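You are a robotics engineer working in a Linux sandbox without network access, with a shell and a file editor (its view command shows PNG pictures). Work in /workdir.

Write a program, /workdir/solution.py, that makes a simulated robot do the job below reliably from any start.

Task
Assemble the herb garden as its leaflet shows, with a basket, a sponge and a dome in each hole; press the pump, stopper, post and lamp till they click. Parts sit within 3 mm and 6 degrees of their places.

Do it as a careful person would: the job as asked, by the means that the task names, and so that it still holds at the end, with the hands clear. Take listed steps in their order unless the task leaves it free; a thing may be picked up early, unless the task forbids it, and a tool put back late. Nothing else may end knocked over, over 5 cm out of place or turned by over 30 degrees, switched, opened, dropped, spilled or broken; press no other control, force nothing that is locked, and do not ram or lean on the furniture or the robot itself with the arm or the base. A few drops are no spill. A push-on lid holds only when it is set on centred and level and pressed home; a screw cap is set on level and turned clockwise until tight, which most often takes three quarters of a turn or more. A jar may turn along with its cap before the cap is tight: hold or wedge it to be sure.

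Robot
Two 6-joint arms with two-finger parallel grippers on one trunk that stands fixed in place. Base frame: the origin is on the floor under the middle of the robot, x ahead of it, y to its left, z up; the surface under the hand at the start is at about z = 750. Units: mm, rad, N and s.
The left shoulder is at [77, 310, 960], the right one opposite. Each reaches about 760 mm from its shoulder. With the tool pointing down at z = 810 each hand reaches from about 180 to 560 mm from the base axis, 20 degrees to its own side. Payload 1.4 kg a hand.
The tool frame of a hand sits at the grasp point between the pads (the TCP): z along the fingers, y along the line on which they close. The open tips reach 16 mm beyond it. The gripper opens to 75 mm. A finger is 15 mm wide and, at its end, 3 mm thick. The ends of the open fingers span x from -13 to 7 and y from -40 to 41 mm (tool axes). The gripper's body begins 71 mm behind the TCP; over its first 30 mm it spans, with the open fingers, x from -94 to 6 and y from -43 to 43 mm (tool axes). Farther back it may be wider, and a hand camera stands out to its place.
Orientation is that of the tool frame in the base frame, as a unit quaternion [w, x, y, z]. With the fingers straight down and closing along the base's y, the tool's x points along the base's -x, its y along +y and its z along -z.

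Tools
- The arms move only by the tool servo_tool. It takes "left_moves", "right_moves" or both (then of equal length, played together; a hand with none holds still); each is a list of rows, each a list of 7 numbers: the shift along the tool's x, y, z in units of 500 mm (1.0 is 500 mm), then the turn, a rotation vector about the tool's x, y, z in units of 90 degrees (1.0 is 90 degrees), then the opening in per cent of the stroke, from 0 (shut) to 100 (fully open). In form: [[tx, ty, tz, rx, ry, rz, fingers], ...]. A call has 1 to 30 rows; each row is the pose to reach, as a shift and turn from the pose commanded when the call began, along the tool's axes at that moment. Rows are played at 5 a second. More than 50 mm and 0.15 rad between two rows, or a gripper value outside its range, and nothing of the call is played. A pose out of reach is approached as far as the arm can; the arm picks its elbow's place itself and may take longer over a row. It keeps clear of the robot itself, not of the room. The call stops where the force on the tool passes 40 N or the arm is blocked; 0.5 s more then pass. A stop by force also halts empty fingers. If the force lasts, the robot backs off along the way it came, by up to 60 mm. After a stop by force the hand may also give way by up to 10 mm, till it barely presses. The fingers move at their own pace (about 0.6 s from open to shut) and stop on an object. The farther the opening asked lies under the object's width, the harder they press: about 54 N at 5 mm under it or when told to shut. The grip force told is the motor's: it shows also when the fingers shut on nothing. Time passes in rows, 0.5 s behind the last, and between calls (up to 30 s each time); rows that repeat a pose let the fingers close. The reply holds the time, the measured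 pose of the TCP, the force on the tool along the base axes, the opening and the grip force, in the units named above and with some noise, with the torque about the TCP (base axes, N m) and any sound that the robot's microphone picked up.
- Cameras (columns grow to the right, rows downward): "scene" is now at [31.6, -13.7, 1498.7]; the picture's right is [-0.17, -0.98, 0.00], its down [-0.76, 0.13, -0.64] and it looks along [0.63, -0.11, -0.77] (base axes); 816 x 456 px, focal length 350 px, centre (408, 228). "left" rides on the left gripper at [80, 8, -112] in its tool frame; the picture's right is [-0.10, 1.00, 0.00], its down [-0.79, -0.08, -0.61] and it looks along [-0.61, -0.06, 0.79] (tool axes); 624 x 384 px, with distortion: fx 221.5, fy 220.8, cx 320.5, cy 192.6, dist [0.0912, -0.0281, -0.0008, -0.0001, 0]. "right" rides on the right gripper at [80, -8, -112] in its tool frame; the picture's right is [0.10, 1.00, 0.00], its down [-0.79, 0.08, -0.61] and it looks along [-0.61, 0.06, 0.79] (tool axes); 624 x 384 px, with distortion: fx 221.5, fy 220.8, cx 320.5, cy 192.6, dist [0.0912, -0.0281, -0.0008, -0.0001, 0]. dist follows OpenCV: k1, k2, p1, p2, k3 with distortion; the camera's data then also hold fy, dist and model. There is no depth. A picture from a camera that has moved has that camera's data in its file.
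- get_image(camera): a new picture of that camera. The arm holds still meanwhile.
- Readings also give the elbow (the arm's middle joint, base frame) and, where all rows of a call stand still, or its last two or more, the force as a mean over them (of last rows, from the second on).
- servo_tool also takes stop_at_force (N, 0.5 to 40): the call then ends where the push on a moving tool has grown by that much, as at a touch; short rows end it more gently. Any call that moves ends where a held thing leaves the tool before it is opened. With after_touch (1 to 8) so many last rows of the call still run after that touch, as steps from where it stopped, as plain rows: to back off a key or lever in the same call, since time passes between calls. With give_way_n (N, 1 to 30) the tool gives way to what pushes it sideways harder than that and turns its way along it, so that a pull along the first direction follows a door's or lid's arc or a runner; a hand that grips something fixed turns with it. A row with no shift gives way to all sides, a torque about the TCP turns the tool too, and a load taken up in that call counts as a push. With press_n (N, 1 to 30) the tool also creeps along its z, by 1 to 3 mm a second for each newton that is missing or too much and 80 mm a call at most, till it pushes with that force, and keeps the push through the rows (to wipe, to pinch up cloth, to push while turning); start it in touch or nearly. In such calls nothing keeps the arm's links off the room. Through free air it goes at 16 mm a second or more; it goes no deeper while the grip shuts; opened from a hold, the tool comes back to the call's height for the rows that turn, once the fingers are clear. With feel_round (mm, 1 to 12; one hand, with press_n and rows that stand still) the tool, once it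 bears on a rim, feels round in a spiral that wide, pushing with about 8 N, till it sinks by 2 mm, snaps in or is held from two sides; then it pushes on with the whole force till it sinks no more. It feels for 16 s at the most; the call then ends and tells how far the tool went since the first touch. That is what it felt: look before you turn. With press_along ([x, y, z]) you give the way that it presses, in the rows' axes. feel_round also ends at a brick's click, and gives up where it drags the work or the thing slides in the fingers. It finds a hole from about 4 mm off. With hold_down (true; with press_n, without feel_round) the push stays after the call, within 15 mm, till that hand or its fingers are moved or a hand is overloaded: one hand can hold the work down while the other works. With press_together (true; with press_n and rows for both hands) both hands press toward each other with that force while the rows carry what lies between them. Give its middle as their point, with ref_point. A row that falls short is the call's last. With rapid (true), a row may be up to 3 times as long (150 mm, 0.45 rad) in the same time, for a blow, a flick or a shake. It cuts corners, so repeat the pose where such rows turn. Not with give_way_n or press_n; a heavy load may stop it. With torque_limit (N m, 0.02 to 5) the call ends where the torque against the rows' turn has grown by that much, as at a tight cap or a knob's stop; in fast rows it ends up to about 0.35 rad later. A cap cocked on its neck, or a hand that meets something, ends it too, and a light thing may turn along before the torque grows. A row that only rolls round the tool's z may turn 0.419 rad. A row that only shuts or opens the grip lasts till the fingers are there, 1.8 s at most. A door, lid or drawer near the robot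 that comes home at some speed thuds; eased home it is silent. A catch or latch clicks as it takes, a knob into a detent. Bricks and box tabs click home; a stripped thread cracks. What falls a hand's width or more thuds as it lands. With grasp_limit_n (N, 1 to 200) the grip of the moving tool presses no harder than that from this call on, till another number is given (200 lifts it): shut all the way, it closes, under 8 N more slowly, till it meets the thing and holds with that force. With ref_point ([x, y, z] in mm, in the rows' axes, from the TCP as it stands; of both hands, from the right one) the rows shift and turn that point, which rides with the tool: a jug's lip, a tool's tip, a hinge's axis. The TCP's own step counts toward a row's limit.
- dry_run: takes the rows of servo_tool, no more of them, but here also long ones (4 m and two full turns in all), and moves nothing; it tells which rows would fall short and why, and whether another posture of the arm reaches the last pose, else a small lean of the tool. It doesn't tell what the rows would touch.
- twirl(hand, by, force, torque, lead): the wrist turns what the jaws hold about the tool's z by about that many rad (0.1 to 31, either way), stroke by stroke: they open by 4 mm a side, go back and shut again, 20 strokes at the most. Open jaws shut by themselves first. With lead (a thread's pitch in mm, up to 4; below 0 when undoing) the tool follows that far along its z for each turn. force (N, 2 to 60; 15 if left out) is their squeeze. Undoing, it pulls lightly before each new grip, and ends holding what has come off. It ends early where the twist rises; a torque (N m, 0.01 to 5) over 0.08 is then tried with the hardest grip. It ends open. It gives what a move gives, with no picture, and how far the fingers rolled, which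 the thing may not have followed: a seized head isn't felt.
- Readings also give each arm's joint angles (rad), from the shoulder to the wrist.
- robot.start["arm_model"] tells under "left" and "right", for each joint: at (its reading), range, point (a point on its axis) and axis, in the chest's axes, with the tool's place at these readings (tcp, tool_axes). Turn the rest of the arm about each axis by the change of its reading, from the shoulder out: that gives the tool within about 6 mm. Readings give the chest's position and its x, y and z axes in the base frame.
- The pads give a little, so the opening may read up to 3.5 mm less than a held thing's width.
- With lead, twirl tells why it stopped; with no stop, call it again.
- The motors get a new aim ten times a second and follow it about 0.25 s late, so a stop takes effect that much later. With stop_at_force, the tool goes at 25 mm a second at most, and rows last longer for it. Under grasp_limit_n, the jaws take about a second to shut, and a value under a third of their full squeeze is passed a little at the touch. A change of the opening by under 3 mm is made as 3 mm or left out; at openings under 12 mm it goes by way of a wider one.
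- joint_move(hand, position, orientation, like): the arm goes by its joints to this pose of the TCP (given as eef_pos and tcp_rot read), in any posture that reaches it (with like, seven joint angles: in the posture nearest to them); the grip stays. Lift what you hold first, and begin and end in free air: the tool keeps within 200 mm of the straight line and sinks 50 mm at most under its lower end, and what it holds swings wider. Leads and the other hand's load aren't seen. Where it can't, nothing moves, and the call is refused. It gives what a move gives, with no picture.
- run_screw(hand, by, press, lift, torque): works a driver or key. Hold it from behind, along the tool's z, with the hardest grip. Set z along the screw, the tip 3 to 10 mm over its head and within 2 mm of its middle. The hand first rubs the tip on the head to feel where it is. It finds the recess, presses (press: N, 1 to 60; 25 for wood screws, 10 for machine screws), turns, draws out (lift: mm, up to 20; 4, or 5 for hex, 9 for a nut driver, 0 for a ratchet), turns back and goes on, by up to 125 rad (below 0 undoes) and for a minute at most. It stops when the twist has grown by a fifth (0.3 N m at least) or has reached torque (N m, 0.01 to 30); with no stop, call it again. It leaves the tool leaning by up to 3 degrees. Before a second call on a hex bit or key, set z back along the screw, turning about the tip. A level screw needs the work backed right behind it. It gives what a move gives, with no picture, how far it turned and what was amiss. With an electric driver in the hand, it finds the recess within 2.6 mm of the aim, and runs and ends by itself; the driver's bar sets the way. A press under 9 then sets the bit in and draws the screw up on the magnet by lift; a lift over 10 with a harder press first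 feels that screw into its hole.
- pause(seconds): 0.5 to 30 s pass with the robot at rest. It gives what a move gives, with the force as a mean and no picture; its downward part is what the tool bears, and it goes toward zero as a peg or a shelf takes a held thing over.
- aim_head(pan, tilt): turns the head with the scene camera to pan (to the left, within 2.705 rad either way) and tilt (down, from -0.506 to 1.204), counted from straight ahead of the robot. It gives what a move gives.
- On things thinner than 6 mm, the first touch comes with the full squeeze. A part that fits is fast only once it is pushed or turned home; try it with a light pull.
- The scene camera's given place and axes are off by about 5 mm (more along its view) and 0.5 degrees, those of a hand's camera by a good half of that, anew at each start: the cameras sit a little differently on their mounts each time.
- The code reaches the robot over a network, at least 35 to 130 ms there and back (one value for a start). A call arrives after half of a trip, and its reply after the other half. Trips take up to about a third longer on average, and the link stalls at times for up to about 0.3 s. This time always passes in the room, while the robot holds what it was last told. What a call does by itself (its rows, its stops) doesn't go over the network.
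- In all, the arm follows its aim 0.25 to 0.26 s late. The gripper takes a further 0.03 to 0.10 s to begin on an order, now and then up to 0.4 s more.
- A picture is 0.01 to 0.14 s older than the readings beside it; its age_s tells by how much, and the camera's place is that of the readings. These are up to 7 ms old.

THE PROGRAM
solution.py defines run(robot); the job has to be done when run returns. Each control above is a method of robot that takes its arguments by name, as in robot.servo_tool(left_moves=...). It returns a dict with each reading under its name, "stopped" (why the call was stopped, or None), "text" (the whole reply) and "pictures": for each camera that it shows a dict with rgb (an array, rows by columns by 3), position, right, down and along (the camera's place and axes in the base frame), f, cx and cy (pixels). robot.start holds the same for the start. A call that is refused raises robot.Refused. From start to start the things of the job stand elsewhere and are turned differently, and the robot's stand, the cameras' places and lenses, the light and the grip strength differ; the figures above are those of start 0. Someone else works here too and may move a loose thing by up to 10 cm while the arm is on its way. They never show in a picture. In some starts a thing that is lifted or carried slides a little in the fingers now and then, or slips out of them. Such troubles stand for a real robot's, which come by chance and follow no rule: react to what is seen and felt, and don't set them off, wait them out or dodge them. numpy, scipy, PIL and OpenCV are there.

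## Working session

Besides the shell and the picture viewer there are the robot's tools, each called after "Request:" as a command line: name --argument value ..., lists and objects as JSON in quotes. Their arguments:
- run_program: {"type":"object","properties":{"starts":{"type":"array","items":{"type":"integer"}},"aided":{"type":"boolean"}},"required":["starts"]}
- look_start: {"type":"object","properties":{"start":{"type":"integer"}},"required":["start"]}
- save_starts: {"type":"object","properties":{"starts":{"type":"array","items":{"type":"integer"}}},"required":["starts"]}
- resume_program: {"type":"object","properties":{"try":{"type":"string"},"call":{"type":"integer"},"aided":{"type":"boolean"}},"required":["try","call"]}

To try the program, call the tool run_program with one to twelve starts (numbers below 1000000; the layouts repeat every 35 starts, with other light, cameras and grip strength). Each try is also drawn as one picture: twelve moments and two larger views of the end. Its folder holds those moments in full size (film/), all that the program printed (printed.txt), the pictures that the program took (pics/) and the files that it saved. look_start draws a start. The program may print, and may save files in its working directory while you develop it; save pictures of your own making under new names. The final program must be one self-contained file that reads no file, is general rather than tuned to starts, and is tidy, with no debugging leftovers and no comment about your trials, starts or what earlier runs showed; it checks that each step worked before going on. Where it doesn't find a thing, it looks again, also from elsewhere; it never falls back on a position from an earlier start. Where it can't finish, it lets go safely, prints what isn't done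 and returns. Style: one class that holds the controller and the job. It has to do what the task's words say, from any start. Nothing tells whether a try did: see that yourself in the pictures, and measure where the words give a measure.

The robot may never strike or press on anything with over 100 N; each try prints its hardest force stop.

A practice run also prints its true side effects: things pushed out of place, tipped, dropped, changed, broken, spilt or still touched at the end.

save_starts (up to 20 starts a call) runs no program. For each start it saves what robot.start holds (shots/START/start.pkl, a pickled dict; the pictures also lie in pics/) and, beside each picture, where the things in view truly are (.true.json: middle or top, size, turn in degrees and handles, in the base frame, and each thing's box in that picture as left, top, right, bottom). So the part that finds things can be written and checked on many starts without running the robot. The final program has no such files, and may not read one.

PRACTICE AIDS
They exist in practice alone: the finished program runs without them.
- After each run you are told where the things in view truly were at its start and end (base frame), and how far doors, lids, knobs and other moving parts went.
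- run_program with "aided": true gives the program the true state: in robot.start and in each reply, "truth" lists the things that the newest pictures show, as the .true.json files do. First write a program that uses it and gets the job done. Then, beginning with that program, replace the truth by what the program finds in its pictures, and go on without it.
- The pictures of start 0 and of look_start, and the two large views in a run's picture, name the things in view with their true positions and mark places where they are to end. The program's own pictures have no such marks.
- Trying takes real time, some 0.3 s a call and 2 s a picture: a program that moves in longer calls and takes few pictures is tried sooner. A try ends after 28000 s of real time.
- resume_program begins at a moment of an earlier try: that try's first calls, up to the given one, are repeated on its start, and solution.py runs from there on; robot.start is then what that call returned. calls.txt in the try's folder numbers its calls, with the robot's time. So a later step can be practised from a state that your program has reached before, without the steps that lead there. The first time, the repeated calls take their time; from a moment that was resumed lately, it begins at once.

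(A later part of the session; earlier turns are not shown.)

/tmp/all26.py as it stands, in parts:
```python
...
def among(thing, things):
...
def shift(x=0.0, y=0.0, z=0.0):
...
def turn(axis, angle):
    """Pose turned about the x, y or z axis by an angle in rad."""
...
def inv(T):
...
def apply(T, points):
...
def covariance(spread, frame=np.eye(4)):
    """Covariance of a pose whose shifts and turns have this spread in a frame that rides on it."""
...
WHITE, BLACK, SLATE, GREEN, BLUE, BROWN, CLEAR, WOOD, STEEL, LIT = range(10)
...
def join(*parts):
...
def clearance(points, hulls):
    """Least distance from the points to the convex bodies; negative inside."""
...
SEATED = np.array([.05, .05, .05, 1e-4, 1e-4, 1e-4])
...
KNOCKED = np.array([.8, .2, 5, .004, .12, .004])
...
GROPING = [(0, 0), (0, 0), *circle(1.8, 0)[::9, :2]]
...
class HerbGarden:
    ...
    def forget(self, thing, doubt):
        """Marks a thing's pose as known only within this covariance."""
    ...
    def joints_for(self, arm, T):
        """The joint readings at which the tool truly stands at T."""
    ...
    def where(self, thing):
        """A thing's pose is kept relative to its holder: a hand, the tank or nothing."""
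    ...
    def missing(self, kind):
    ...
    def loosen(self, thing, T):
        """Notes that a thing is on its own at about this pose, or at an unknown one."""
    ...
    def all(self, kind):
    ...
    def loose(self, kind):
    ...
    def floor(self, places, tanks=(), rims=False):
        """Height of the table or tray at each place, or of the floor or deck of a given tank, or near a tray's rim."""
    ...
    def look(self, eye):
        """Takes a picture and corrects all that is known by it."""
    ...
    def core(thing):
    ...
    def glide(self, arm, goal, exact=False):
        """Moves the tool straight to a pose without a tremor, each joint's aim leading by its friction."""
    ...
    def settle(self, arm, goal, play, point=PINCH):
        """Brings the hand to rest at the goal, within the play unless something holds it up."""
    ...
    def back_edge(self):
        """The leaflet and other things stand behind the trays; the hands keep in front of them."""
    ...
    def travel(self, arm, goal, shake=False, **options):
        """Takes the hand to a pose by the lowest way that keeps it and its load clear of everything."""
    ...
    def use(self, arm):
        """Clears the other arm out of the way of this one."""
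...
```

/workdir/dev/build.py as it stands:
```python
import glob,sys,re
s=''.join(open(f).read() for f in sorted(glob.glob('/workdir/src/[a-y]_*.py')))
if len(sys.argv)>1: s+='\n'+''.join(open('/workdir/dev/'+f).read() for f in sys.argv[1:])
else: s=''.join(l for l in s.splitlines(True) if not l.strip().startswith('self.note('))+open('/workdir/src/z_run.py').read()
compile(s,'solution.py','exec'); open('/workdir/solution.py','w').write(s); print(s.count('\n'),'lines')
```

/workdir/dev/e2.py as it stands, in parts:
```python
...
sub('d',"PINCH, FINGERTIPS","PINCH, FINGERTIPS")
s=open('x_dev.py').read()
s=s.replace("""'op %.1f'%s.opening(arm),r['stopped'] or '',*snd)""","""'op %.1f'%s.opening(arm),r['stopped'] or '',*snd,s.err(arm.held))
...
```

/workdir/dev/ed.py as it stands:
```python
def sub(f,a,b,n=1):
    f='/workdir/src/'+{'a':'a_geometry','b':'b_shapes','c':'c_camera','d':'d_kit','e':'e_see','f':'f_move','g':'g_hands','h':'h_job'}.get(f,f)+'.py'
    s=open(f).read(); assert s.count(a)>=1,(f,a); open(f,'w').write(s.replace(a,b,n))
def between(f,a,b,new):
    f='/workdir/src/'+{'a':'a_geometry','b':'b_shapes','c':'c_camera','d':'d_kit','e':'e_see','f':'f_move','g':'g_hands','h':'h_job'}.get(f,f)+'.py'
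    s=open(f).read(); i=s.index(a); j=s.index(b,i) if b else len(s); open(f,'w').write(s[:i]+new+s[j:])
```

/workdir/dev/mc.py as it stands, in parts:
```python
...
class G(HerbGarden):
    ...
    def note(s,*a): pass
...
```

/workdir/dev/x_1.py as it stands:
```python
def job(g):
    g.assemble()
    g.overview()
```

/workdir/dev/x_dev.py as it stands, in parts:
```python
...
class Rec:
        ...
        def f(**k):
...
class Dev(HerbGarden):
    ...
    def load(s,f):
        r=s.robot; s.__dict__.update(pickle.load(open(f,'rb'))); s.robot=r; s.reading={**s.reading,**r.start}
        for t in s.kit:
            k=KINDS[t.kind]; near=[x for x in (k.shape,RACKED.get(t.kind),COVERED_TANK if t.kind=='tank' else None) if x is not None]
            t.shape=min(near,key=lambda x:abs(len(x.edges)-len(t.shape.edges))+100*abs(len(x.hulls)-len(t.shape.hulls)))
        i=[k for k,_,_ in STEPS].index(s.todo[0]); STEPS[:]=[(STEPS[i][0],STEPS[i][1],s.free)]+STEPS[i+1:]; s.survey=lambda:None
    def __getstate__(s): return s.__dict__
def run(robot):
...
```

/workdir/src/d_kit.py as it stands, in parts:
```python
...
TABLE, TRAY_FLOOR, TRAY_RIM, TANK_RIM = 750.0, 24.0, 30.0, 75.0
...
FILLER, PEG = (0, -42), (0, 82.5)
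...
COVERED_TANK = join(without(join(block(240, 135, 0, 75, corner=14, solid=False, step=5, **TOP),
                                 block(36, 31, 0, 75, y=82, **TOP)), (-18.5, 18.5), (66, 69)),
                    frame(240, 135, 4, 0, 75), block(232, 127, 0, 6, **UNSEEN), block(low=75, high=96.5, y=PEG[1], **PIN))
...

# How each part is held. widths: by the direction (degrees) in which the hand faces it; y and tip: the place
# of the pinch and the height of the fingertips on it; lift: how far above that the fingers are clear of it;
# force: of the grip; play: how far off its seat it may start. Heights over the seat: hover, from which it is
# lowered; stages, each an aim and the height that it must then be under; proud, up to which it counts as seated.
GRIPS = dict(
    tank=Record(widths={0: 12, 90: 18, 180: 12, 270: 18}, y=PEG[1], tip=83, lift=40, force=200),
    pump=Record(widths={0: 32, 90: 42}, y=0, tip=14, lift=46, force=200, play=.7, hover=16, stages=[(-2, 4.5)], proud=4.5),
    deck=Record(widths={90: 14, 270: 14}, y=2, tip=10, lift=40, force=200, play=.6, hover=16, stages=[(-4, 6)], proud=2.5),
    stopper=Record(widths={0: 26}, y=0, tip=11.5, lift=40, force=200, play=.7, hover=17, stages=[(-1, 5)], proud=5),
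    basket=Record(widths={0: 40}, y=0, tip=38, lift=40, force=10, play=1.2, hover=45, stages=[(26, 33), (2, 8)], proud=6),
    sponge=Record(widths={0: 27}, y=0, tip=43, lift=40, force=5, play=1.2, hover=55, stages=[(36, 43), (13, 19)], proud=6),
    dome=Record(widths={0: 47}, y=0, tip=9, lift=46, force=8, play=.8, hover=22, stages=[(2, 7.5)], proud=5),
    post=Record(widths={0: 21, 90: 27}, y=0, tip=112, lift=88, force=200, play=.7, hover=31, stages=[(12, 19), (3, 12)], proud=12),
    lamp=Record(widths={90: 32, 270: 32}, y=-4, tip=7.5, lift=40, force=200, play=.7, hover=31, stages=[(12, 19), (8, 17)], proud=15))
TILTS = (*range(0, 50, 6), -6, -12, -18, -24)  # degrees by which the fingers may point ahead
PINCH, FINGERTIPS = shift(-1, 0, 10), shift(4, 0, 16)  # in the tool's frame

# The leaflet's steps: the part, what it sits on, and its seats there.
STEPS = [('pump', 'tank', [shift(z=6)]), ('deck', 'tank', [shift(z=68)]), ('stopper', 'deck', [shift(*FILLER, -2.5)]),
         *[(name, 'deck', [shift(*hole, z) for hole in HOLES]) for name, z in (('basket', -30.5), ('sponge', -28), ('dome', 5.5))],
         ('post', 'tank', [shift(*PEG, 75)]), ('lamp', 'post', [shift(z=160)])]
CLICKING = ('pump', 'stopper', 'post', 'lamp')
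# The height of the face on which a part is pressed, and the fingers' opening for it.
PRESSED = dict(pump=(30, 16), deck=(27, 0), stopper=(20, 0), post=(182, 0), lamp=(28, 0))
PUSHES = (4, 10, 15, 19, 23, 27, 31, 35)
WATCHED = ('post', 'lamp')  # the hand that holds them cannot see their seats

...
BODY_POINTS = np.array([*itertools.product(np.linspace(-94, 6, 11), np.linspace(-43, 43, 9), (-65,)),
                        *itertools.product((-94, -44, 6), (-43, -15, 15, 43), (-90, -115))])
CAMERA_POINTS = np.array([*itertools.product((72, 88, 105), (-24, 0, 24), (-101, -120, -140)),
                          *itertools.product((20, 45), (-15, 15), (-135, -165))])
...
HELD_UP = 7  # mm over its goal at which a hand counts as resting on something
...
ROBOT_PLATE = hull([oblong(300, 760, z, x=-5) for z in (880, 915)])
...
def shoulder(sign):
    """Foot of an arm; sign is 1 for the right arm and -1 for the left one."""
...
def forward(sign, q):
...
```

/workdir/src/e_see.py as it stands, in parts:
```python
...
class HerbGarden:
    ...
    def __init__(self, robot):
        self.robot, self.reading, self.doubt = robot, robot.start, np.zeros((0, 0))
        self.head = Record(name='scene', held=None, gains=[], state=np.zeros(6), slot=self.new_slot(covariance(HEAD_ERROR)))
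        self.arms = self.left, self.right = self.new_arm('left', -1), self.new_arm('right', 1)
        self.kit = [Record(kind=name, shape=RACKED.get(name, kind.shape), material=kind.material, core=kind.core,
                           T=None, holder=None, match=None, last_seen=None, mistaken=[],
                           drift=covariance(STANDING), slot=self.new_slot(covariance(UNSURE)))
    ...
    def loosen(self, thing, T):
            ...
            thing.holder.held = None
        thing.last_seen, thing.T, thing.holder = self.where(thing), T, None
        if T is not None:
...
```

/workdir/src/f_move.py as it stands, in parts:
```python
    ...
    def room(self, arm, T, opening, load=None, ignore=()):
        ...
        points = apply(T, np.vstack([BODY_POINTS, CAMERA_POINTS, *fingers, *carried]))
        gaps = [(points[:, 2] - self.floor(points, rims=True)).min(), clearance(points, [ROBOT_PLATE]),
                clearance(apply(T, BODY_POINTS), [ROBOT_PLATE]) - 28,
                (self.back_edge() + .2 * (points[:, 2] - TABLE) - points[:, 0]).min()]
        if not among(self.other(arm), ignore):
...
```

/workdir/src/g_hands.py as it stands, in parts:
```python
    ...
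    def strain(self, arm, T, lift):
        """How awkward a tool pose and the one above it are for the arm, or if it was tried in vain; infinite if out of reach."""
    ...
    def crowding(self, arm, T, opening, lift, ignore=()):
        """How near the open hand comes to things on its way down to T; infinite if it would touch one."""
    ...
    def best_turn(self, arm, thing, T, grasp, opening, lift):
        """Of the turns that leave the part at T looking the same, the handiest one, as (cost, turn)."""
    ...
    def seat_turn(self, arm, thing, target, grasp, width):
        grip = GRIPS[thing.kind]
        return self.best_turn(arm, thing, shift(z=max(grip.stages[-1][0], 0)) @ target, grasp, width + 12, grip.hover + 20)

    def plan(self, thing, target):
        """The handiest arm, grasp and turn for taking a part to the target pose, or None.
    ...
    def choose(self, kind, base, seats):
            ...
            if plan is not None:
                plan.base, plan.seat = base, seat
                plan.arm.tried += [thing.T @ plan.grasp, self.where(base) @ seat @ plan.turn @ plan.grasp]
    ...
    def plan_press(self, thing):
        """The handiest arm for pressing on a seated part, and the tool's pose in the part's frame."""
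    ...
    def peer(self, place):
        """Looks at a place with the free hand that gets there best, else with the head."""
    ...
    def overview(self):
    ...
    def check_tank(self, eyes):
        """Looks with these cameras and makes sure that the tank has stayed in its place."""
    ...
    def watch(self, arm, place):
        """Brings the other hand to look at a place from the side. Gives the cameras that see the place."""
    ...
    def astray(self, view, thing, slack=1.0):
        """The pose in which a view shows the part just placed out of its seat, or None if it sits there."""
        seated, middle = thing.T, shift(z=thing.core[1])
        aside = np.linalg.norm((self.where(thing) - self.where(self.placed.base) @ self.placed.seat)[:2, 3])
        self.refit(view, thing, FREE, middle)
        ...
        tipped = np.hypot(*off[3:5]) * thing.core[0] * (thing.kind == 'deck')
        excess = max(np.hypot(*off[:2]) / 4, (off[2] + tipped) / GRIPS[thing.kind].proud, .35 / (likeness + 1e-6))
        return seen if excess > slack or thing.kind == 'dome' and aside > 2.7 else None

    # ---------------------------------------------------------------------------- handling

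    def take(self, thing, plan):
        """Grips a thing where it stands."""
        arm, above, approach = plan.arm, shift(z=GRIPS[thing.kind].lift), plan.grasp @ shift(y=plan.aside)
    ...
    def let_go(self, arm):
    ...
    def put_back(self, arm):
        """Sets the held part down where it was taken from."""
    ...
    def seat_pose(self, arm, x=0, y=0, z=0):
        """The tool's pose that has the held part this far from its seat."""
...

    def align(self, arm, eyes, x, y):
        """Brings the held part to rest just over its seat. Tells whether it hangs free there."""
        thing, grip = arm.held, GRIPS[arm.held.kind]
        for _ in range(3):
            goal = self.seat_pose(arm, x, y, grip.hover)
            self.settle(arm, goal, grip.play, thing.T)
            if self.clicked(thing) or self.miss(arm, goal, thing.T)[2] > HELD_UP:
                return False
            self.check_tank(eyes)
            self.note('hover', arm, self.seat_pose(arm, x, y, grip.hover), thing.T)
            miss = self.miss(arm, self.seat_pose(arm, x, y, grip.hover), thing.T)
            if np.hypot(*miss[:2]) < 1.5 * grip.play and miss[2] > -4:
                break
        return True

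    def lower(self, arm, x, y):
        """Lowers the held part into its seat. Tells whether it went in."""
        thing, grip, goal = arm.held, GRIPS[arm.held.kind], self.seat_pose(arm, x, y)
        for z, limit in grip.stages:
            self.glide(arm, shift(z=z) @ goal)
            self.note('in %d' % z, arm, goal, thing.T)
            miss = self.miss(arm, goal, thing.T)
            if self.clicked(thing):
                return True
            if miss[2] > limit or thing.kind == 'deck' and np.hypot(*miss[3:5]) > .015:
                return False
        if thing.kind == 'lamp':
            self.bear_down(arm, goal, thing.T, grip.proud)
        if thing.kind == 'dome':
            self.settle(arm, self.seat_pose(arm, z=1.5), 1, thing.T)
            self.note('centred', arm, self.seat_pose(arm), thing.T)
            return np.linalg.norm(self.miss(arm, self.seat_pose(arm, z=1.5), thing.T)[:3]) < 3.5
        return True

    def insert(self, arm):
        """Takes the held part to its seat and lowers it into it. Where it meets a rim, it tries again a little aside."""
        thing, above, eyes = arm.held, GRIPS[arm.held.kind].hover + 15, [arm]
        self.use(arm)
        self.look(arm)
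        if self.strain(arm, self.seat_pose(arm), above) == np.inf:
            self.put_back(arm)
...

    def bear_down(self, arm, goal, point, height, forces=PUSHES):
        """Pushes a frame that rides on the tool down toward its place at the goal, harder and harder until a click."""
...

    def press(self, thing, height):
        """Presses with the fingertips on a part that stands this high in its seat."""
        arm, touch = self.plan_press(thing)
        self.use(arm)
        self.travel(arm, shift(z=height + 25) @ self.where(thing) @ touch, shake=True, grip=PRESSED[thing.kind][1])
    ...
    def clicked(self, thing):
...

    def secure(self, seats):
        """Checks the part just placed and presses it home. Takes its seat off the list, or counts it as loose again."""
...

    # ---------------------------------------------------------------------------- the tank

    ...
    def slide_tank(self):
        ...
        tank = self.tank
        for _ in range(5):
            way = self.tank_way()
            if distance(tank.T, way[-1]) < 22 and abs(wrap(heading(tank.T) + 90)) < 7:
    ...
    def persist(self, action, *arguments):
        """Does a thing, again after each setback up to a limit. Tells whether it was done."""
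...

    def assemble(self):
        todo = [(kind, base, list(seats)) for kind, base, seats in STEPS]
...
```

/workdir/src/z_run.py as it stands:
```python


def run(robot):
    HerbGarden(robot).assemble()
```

```bash
cd /workdir; cp -r src src_old5; cd dev; cat > e.py <<'E'
from ed import *
between('d',"# How each part is held.","TILTS = ",'''# How each part is held. widths: by the direction (degrees) in which the hand faces it; y and tip: the place
# of the pinch and the height of the fingertips on it; lift: how far above that the fingers are clear of it;
# force: of the grip.
GRIPS = dict(
    tank=Record(widths={0: 12, 90: 18, 180: 12, 270: 18}, y=PEG[1], tip=83, lift=40, force=200),
    pump=Record(widths={0: 32, 90: 42}, y=0, tip=14, lift=46, force=200),
    deck=Record(widths={90: 14, 270: 14}, y=2, tip=10, lift=40, force=200),
    stopper=Record(widths={0: 26}, y=0, tip=11.5, lift=40, force=200),
    basket=Record(widths={0: 40}, y=0, tip=38, lift=40, force=10),
    sponge=Record(widths={0: 27}, y=0, tip=43, lift=40, force=5),
    dome=Record(widths={0: 47}, y=0, tip=9, lift=46, force=8),
    post=Record(widths={0: 21, 90: 27}, y=0, tip=112, lift=88, force=200),
    lamp=Record(widths={90: 32, 270: 32}, y=-4, tip=7.5, lift=40, force=200))
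# How each part goes in. play: how far off its seat it may start. Heights over the seat: arrive, where it is
# clear of the tank; hover, from which it is lowered; stages, each an aim and the height that it must then be
# under; proud, up to which it counts as seated.
FITS = dict(
    pump=Record(play=.7, arrive=90, hover=16, stages=[(-2, 4.5)], proud=4.5),
    deck=Record(play=.6, arrive=31, hover=16, stages=[(-4, 6)], proud=2.5),
    stopper=Record(play=.7, arrive=32, hover=17, stages=[(-1, 5)], proud=5),
    basket=Record(play=1.2, arrive=60, hover=45, stages=[(26, 33), (2, 8)], proud=6),
    sponge=Record(play=1.2, arrive=70, hover=55, stages=[(36, 43), (13, 19)], proud=6),
    dome=Record(play=.8, arrive=37, hover=22, stages=[(2, 7.5)], proud=5),
    post=Record(play=.7, arrive=61, hover=31, stages=[(12, 19), (3, 12)], proud=12),
    lamp=Record(play=.7, arrive=46, hover=31, stages=[(12, 19), (8, 17)], proud=15))
''')
sub('d',"WATCHED = ('post', 'lamp')  # the hand that holds them cannot see their seats","TALL = ('post', 'lamp')  # their seats are hidden from the hand that holds them, and they are pressed in its grip")
sub('g','WATCHED','TALL',9)
sub('f','''        gaps = [(points[:, 2] - self.floor(points, rims=True)).min(), clearance(points, [ROBOT_PLATE]),
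                clearance(apply(T, BODY_POINTS), [ROBOT_PLATE]) - 28,
                (self.back_edge()''','''        told = forward(arm.sign, self.joints_for(arm, T))
        gaps = [(points[:, 2] - self.floor(points, rims=True)).min(), clearance(points, [ROBOT_PLATE]),
                clearance(apply(told, BODY_POINTS), [ROBOT_PLATE]) - 31,
                np.hypot(*(apply(told, CAMERA_POINTS) - shoulder(arm.sign)).T[:2]).min() - 72,
                (self.back_edge()''')
sub('g','''        grip = GRIPS[thing.kind]
        return self.best_turn(arm, thing, shift(z=max(grip.stages[-1][0], 0)) @ target, grasp, width + 12, grip.hover + 20)''',
'''        fit = FITS[thing.kind]
        return self.best_turn(arm, thing, shift(z=max(fit.stages[-1][0], 0)) @ target, grasp, width + 12, fit.arrive + 5)''')
sub('g',"plan.base, plan.seat = base, seat","plan.base, plan.seat, plan.tries = base, seat, 0")
sub('g','''the part just placed out of its seat''','''a placed part out of its seat''')
sub('g',"self.where(self.placed.base) @ self.placed.seat)","self.where(thing.place.base) @ thing.place.seat)")
sub('g',"/ GRIPS[thing.kind].proud, .35","/ FITS[thing.kind].proud, .35")
sub('g','''        return seen if excess > slack or thing.kind == 'dome' and aside > 2.7 else None
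''','''        return seen if excess > slack or thing.kind == 'dome' and aside > 2.7 else None

    def inspect(self, thing):
        """Takes a close look at a placed part. Gives its pose if it is out of its seat, else None."""
        return self.astray(self.peer(apply(self.where(thing), (0, 0, thing.core[1]))), thing)
''')
between('g',"    def align(","    def bear_down(",'''    def align(self, arm, eyes, x, y):
        """Brings the held part to rest just over its seat. Tells whether it hangs free there."""
        thing, fit = arm.held, FITS[arm.held.kind]
        for _ in range(3):
            goal = self.seat_pose(arm, x, y, fit.hover)
            self.settle(arm, goal, fit.play, thing.T)
            if self.clicked(thing) or self.miss(arm, goal, thing.T)[2] > HELD_UP:
                return False
            self.check_tank(eyes)
            self.note('hover', arm, self.seat_pose(arm, x, y, fit.hover), thing.T)
            miss = self.miss(arm, self.seat_pose(arm, x, y, fit.hover), thing.T)
            if np.hypot(*miss[:2]) < 1.5 * fit.play and miss[2] > -4:
                break
        return True

    def lower(self, arm, x, y):
        """Lowers the held part into its seat. Tells whether it went in."""
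        thing, fit, goal = arm.held, FITS[arm.held.kind], self.seat_pose(arm, x, y)
        for z, limit in fit.stages:
            self.glide(arm, shift(z=z) @ goal)
            self.note('in %d' % z, arm, goal, thing.T)
            miss = self.miss(arm, goal, thing.T)
            if self.clicked(thing):
                return True
            if miss[2] > limit or thing.kind == 'deck' and np.hypot(*miss[3:5]) > .015:
                return False
        if thing.kind in TALL:
            self.bear_down(arm, goal, thing.T, fit.proud)
        if thing.kind == 'dome':
            self.settle(arm, self.seat_pose(arm, z=1.5), 1, thing.T)
            self.note('centred', arm, self.seat_pose(arm), thing.T)
            return np.linalg.norm(self.miss(arm, self.seat_pose(arm, z=1.5), thing.T)[:3]) < 3.5
        return True

    def insert(self, arm):
        """Takes the held part to its seat and lowers it into it. Where it meets a rim, it tries again a little aside."""
        thing, fit, eyes = arm.held, FITS[arm.held.kind], [arm]
        self.use(arm)
        self.look(arm)
        arm.plan.tries += 1
        if arm.plan.tries > 2 or self.strain(arm, self.seat_pose(arm), fit.arrive) == np.inf:
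            self.put_back(arm)
            raise RuntimeError(f'the {thing.kind} does not reach its seat in this grip')
        self.travel(arm, self.seat_pose(arm, z=fit.arrive), shake=True)
        if thing.kind in TALL:
            eyes = self.watch(arm, apply(self.where(arm.plan.base) @ arm.plan.seat, (0, 0, 22)))
        self.check_tank(eyes)
        for x, y in GROPING:
            if self.align(arm, eyes, x, y) and self.lower(arm, x, y) or self.clicked(thing):
                return
            arm.slip = KNOCKED
            self.glide(arm, self.seat_pose(arm, x, y, fit.hover + 15))
            self.look(arm)
        self.put_back(arm)
        raise RuntimeError(f'the {thing.kind} does not go into its seat')

    def count_seated(self, thing, base, seat, height):
        """From now on a part counts as sitting in a seat, though it may still stand this high in it."""
        thing.T, thing.holder, thing.drift = inv(self.tank.T) @ self.where(base) @ seat, self.tank, covariance(SEATED)
        play = 2 if thing.kind == 'dome' else .7
        self.forget(thing, covariance([play, play, .05, 1e-4, 1e-4, .005]))
        thing.place, self.placed = Record(base=base, seat=seat, height=height), thing

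    def leave_seated(self, arm):
        thing, base, seat = arm.held, arm.plan.base, arm.plan.seat
        height = np.clip((self.where(thing) - self.where(base) @ seat)[2, 3], 0, FITS[thing.kind].proud)
        self.let_go(arm)
        self.count_seated(thing, base, seat, height)

    def sits_already(self, kind, base, seats):
        """Looks whether a part that was last known to be at a free seat has ended up in it."""
        for thing, seat in itertools.product(self.missing(kind) + self.loose(kind), seats):
            before, goal = thing.T, self.where(base) @ seat
            last = thing.last_seen if before is None else before
            if last is not None and np.linalg.norm((last - goal)[:2, 3]) < 25:
                self.count_seated(thing, base, seat, FITS[kind].proud / 2)
                if self.inspect(thing) is None:
                    return True
                self.loosen(thing, before)
        return False

''')
sub('g','''    def press(self, thing, height):
        """Presses with the fingertips on a part that stands this high in its seat."""
        arm, touch = self.plan_press(thing)
''','''    def press(self, thing):
        """Presses with the fingertips on a placed part."""
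        (arm, touch), height = self.plan_press(thing), thing.place.height
''')
between('g',"    def secure(","    # ---------------------------------------------------------------------------- the tank",'''    def press_home(self, thing):
        """Checks a placed part and presses it where that is needed. Gives its pose if it is out of its seat, else None."""
        seen = self.astray(self.look(self.last_arm), thing, .55 if thing.kind == 'dome' else 1)
        if seen is not None:
            seen = self.inspect(thing)
        centred = seen is None or np.linalg.norm((seen - self.where(thing))[:2, 3]) < 4
        if centred and thing.kind in CLICKING:
            for _ in range(2):
                self.press(thing)
                if self.clicked(thing):
                    return None
            return self.where(thing) @ shift(z=thing.place.height)
        if centred and seen is not None and thing.kind in PRESSED:
            self.press(thing)
            return self.astray(self.look(self.last_arm), thing)
        return seen

    def secure(self):
        """Counts the part just placed as done once it is home, or else as loose again."""
        thing = self.placed
        seen = None if self.clicked(thing) else self.press_home(thing)
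        if seen is not None:
            self.note('ASTRAY')
            self.loosen(thing, seen)
            return
        thing.done, self.left.tried, self.right.tried = True, [], []
        if thing.kind == 'deck':
            self.tank.shape, self.tank.material, self.tank.core = COVERED_TANK, GREEN, (50, TANK_RIM)
        if thing.kind in TALL:
            self.review()

    def review(self):
        """Makes sure that a click has not jolted a dome out of its seat."""
        self.overview()
        for dome in [dome for dome in self.all('dome') if dome.done and dome.match is not None and dome.match < .45]:
            seen = self.inspect(dome)
            if seen is not None and dome.match is not None:
                self.note('ASTRAY')
                self.loosen(dome, seen)

''')
sub('e',"thing.last_seen, thing.T, thing.holder = self.where(thing), T, None","thing.last_seen, thing.T, thing.holder, thing.done = self.where(thing), T, None, False")
sub('e',"match=None, last_seen=None, mistaken=[],","match=None, last_seen=None, mistaken=[], place=None, done=False,")
sub('g',"        for _ in range(5):\n            try:","        for _ in range(7):\n            try:")
between('g',"    def assemble(",None,'''    def steps_left(self):
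        """The leaflet's steps that still have free seats, with those seats."""
        taken = [thing.place.seat for thing in self.kit if thing.done]
        steps = [(kind, base, [seat for seat in seats if not among(seat, taken)]) for kind, base, seats in STEPS]
        return [step for step in steps if step[2]]

    def assemble(self):
        going = self.persist(self.survey)
        for _ in range(len(self.kit) + 10):
            if going and self.steps_left():
                going = self.persist(self.fit, *self.steps_left()[0]) and self.persist(self.secure)
        if self.steps_left():
            left = ', '.join(f'{len(seats)} x {kind}' for kind, _, seats in self.steps_left())
            print(f'Not done: {left} ({self.trouble or "a part does not stay in its seat"}).')
        self.persist(self.withdraw)
''')
E
python3 e.py; grep -n "GRIPS\[" ../src/*.py | cut -c1-150; grep -n "def among" -A3 ../src/a*.py; cat mc.py; cat x_r.py resume.json
python3 - <<'E'
import glob,re,numpy as np
v=[]
for d in sorted(glob.glob('/workdir/runs/02[123]*')):
    l=[l for l in open(d+'/dev.txt') if ' look s' in l][-1]
    if 'la9' in l and 'po' in l: v+=[int(x) for x in re.findall(r'do(\d+)',l)]
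print(sorted(v)[:20],len(v))
E
```

```text
../src/g_hands.py:7:        grip, angle = GRIPS[thing.kind], np.radians(tilt)
../src/g_hands.py:51:        best, grip = (np.inf, None), GRIPS[thing.kind]
../src/g_hands.py:184:        arm, above, approach = plan.arm, shift(z=GRIPS[thing.kind].lift), plan.grasp @ shift(y=plan.aside)
../src/g_hands.py:197:        self.squeeze(arm, 0, GRIPS[thing.kind].force)
../src/g_hands.py:212:        self.rise(arm, GRIPS[thing.kind].lift)
../src/g_hands.py:395:        for tilt, arm, (side, width) in itertools.product(range(0, 50, 8), self.arms, GRIPS['tank'].widths.items()):
23:def among(thing, things):
24-    return any(thing is other for other in things)
25-
26-
from lib import *
import sys,re,__main__,collections
from multiprocessing import Pool
__main__.Record=Record
class G(HerbGarden):
    def __init__(s): pass
    def note(s,*a): pass
def one(f):
    g=G(); g.__dict__.update(pickle.load(open(f,'rb'))); g.left.tried=g.right.tried=[]; kind=g.todo[0]; base=[b for k,b,_ in STEPS if k==kind][0]; rng=np.random.default_rng(0); out=[]
    if any(a.held for a in g.arms) or not g.loose(kind) or g.tank.T is None or not g.all(base): return []
    if kind=='pump': g.tank.T=g.tank_way()[-1]
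    for trial in range(9):
        t=g.loose(kind)[0]; T0=t.T
        if trial:
            if kind in RACKED: break
            for _ in range(200):
                a=rng.uniform(0,6.3); t.T=shift(*(rng.uniform(30,100)*np.array([np.cos(a),np.sin(a)])),0)@T0
                pts=apply(t.T,t.shape.edges[::3,:3])
                if (g.floor(pts)==774).all() and all(clearance(apply(inv(g.where(o)),pts),o.shape.hulls)>6 for o in g.things if o is not t and o.shape.hulls): break
            else: t.T=T0; continue
        ok=any(g.plan(t,g.where(g.all(base)[0])@seat) for seat in g.free)
        out.append((kind,trial>0,ok,f.split('/')[-2][-3:],t.T[:2,3].round(),round(heading(t.T)))); t.T=T0
    return out
fs=[]
for d in sorted(glob.glob('/workdir/runs/'+sys.argv[1]+'*')):
    seen={}
    for f in sorted(glob.glob(d+'/state_*'),key=lambda f:int(f.split('_')[-2])): seen.setdefault(f.split('_')[-1],f)
    fs+=seen.values()
R=[r for o in Pool(2).map(one,fs) for r in o]; c=collections.Counter((r[0],r[1],r[2]) for r in R)
for k in KINDS:
    if c[k,False,True]: print(k,'plain',c[k,False,True],c[k,False,False],'moved',c[k,True,True],c[k,True,False],[(r[3],*r[4].astype(int).tolist(),r[5]) for r in R if r[0]==k and not r[2]][:7])
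import glob
def job(g):
    import json
    cfg=json.load(open('/workdir/dev/resume.json'))
    best=None
    for f in cfg:
        d=os.path.dirname(f); n=int(os.path.basename(f).split('_')[1])
        log=pickle.load(open(d+'/log.pkl','rb'))[1]
        base=0
        c=[c for _,_,c in log[:n] if 'right_eef_pos' in c][-1]
        e=np.abs(np.r_[c['right_eef_pos'],c['left_eef_pos']]-np.r_[g.robot.start['right_eef_pos'],g.robot.start['left_eef_pos']]).max() if 'right_eef_pos' in g.robot.start else 0
        if best is None or e<best[0]: best=(e,f)
    say('resume',best); g.load(best[1]); g.assemble(); g.overview()
["/workdir/runs/019_start126/state_318_post.pkl"]
[4, 63, 64, 67, 67, 68, 69, 70, 71, 71, 72, 73, 73, 73, 73, 73, 74, 75, 75, 75] 108
```

```bash
cd /workdir/dev; python3 - <<'E'
s=open('x_dev.py').read()
s=s.replace("        i=[k for k,_,_ in STEPS].index(s.todo[0]); STEPS[:]=[(STEPS[i][0],STEPS[i][1],s.free)]+STEPS[i+1:]; s.survey=lambda:None\n",
"""        for t in s.kit:
            if t.place is not None: t.place.seat=min([x for k,_,xs in STEPS if k==t.kind for x in xs],key=lambda x:np.abs(x-t.place.seat).sum())
        s.survey=lambda:None
""")
open('x_dev.py','w').write(s)
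E
python3 build.py x_dev.py x_1.py; python3 -m pyflakes ../solution.py 2>&1 | head; (time timeout 560 python3 mc.py 023) 2>&1 | tail -14
```

```text
1707 lines
python3.13: No module named pyflakes
deck plain 12 0 moved 96 0 []
lamp plain 11 0 moved 88 0 []
post plain 11 0 moved 88 0 []
stopper plain 12 0 moved 96 0 []
dome plain 11 0 moved 88 0 []
basket plain 12 0 moved 0 0 []
sponge plain 12 0 moved 0 0 []
pump plain 12 0 moved 96 0 []

real	0m59.921s
user	1m47.758s
sys	0m0.134s
```

```bash
cd /workdir/dev; cat > mc2.py <<'E'
from lib import *
import sys,re,__main__,collections
from multiprocessing import Pool
__main__.Record=Record
class G(HerbGarden):
    def __init__(s): pass
    def note(s,*a): pass
def one(f):
    g=G(); g.__dict__.update(pickle.load(open(f,'rb'))); g.left.tried=g.right.tried=[]; kind=g.todo[0]; base=[b for k,b,_ in STEPS if k==kind][0]
    if any(a.held for a in g.arms) or not g.loose(kind) or g.tank.T is None or not g.all(base) or len(g.free)>1 or kind=='pump': return []
    out=[]
    for t in g.loose(kind):
        p=g.plan(t,g.where(g.all(base)[0])@g.free[0]); B=p and g.where(g.all(base)[0])@g.free[0]@p.turn@p.grasp
        out.append((kind,f.split('/')[-2][-3:],p is not None,p and p.aside,p and g.crowding(p.arm,shift(z=max(FITS[kind].stages[-1][0],0))@B,p.width+12,40,[t])))
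    return out
fs=[f for d in sorted(glob.glob('/workdir/runs/'+sys.argv[1]+'*')) for f in glob.glob(d+'/state_*')]
R=[r for o in Pool(2).map(one,fs) for r in o]
print(len(R),[r for r in R if not r[2] or r[3] or r[4]>4])
E
timeout 560 python3 mc2.py '02[23]'
```

```text
162 [('stopper', '129', True, 0, np.float64(5.0)), ('stopper', '136', True, 0, np.float64(4.000000000000114)), ('basket', '136', True, 0, np.float64(4.000000043203954)), ('stopper', '139', True, 0, np.float64(4.000000000000114)), ('stopper', '141', True, 0, np.float64(4.406736643075874)), ('basket', '141', True, 0, np.float64(4.000000022699055)), ('basket', '142', True, 0, np.float64(4.000000003823061)), ('basket', '143', True, 0, np.float64(4.087785277432545)), ('stopper', '143', True, 0, np.float64(4.104528463267684)), ('stopper', '144', True, 0, np.float64(4.000000000000114)), ('basket', '144', True, 0, np.float64(4.000000016410127)), ('stopper', '145', True, 0, np.float64(4.207911690817809)), ('stopper', '146', True, 0, np.float64(4.499999999999886)), ('basket', '146', True, 0, np.float64(4.087785260737064)), ('basket', '148', True, 0, np.float64(4.000000003119794)), ('stopper', '148', True, 0, np.float64(4.999999999999773)), ('stopper', '149', True, 0, np.float64(5.312756414321711)), ('basket', '150', True, 0, np.float64(4.000000011452357)), ('stopper', '150', True, 0, np.float64(4.207911690817696)), ('stopper', '151', True, 0, np.float64(4.5)), ('basket', '151', True, 0, np.float64(4.087785259750035)), ('stopper', '152', True, 0, np.float64(4.000000000000114)), ('basket', '152', True, 0, np.float64(4.000000007451035)), ('stopper', '153', True, 0, np.float64(4.207911690817809)), ('stopper', '154', True, 0, np.float64(4.000000000000227)), ('stopper', '155', True, 0, np.float64(4.531029718743071)), ('basket',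 '156', True, 0, np.float64(4.000000005740844)), ('stopper', '156', True, 0, np.float64(4.000000000000114))]
```

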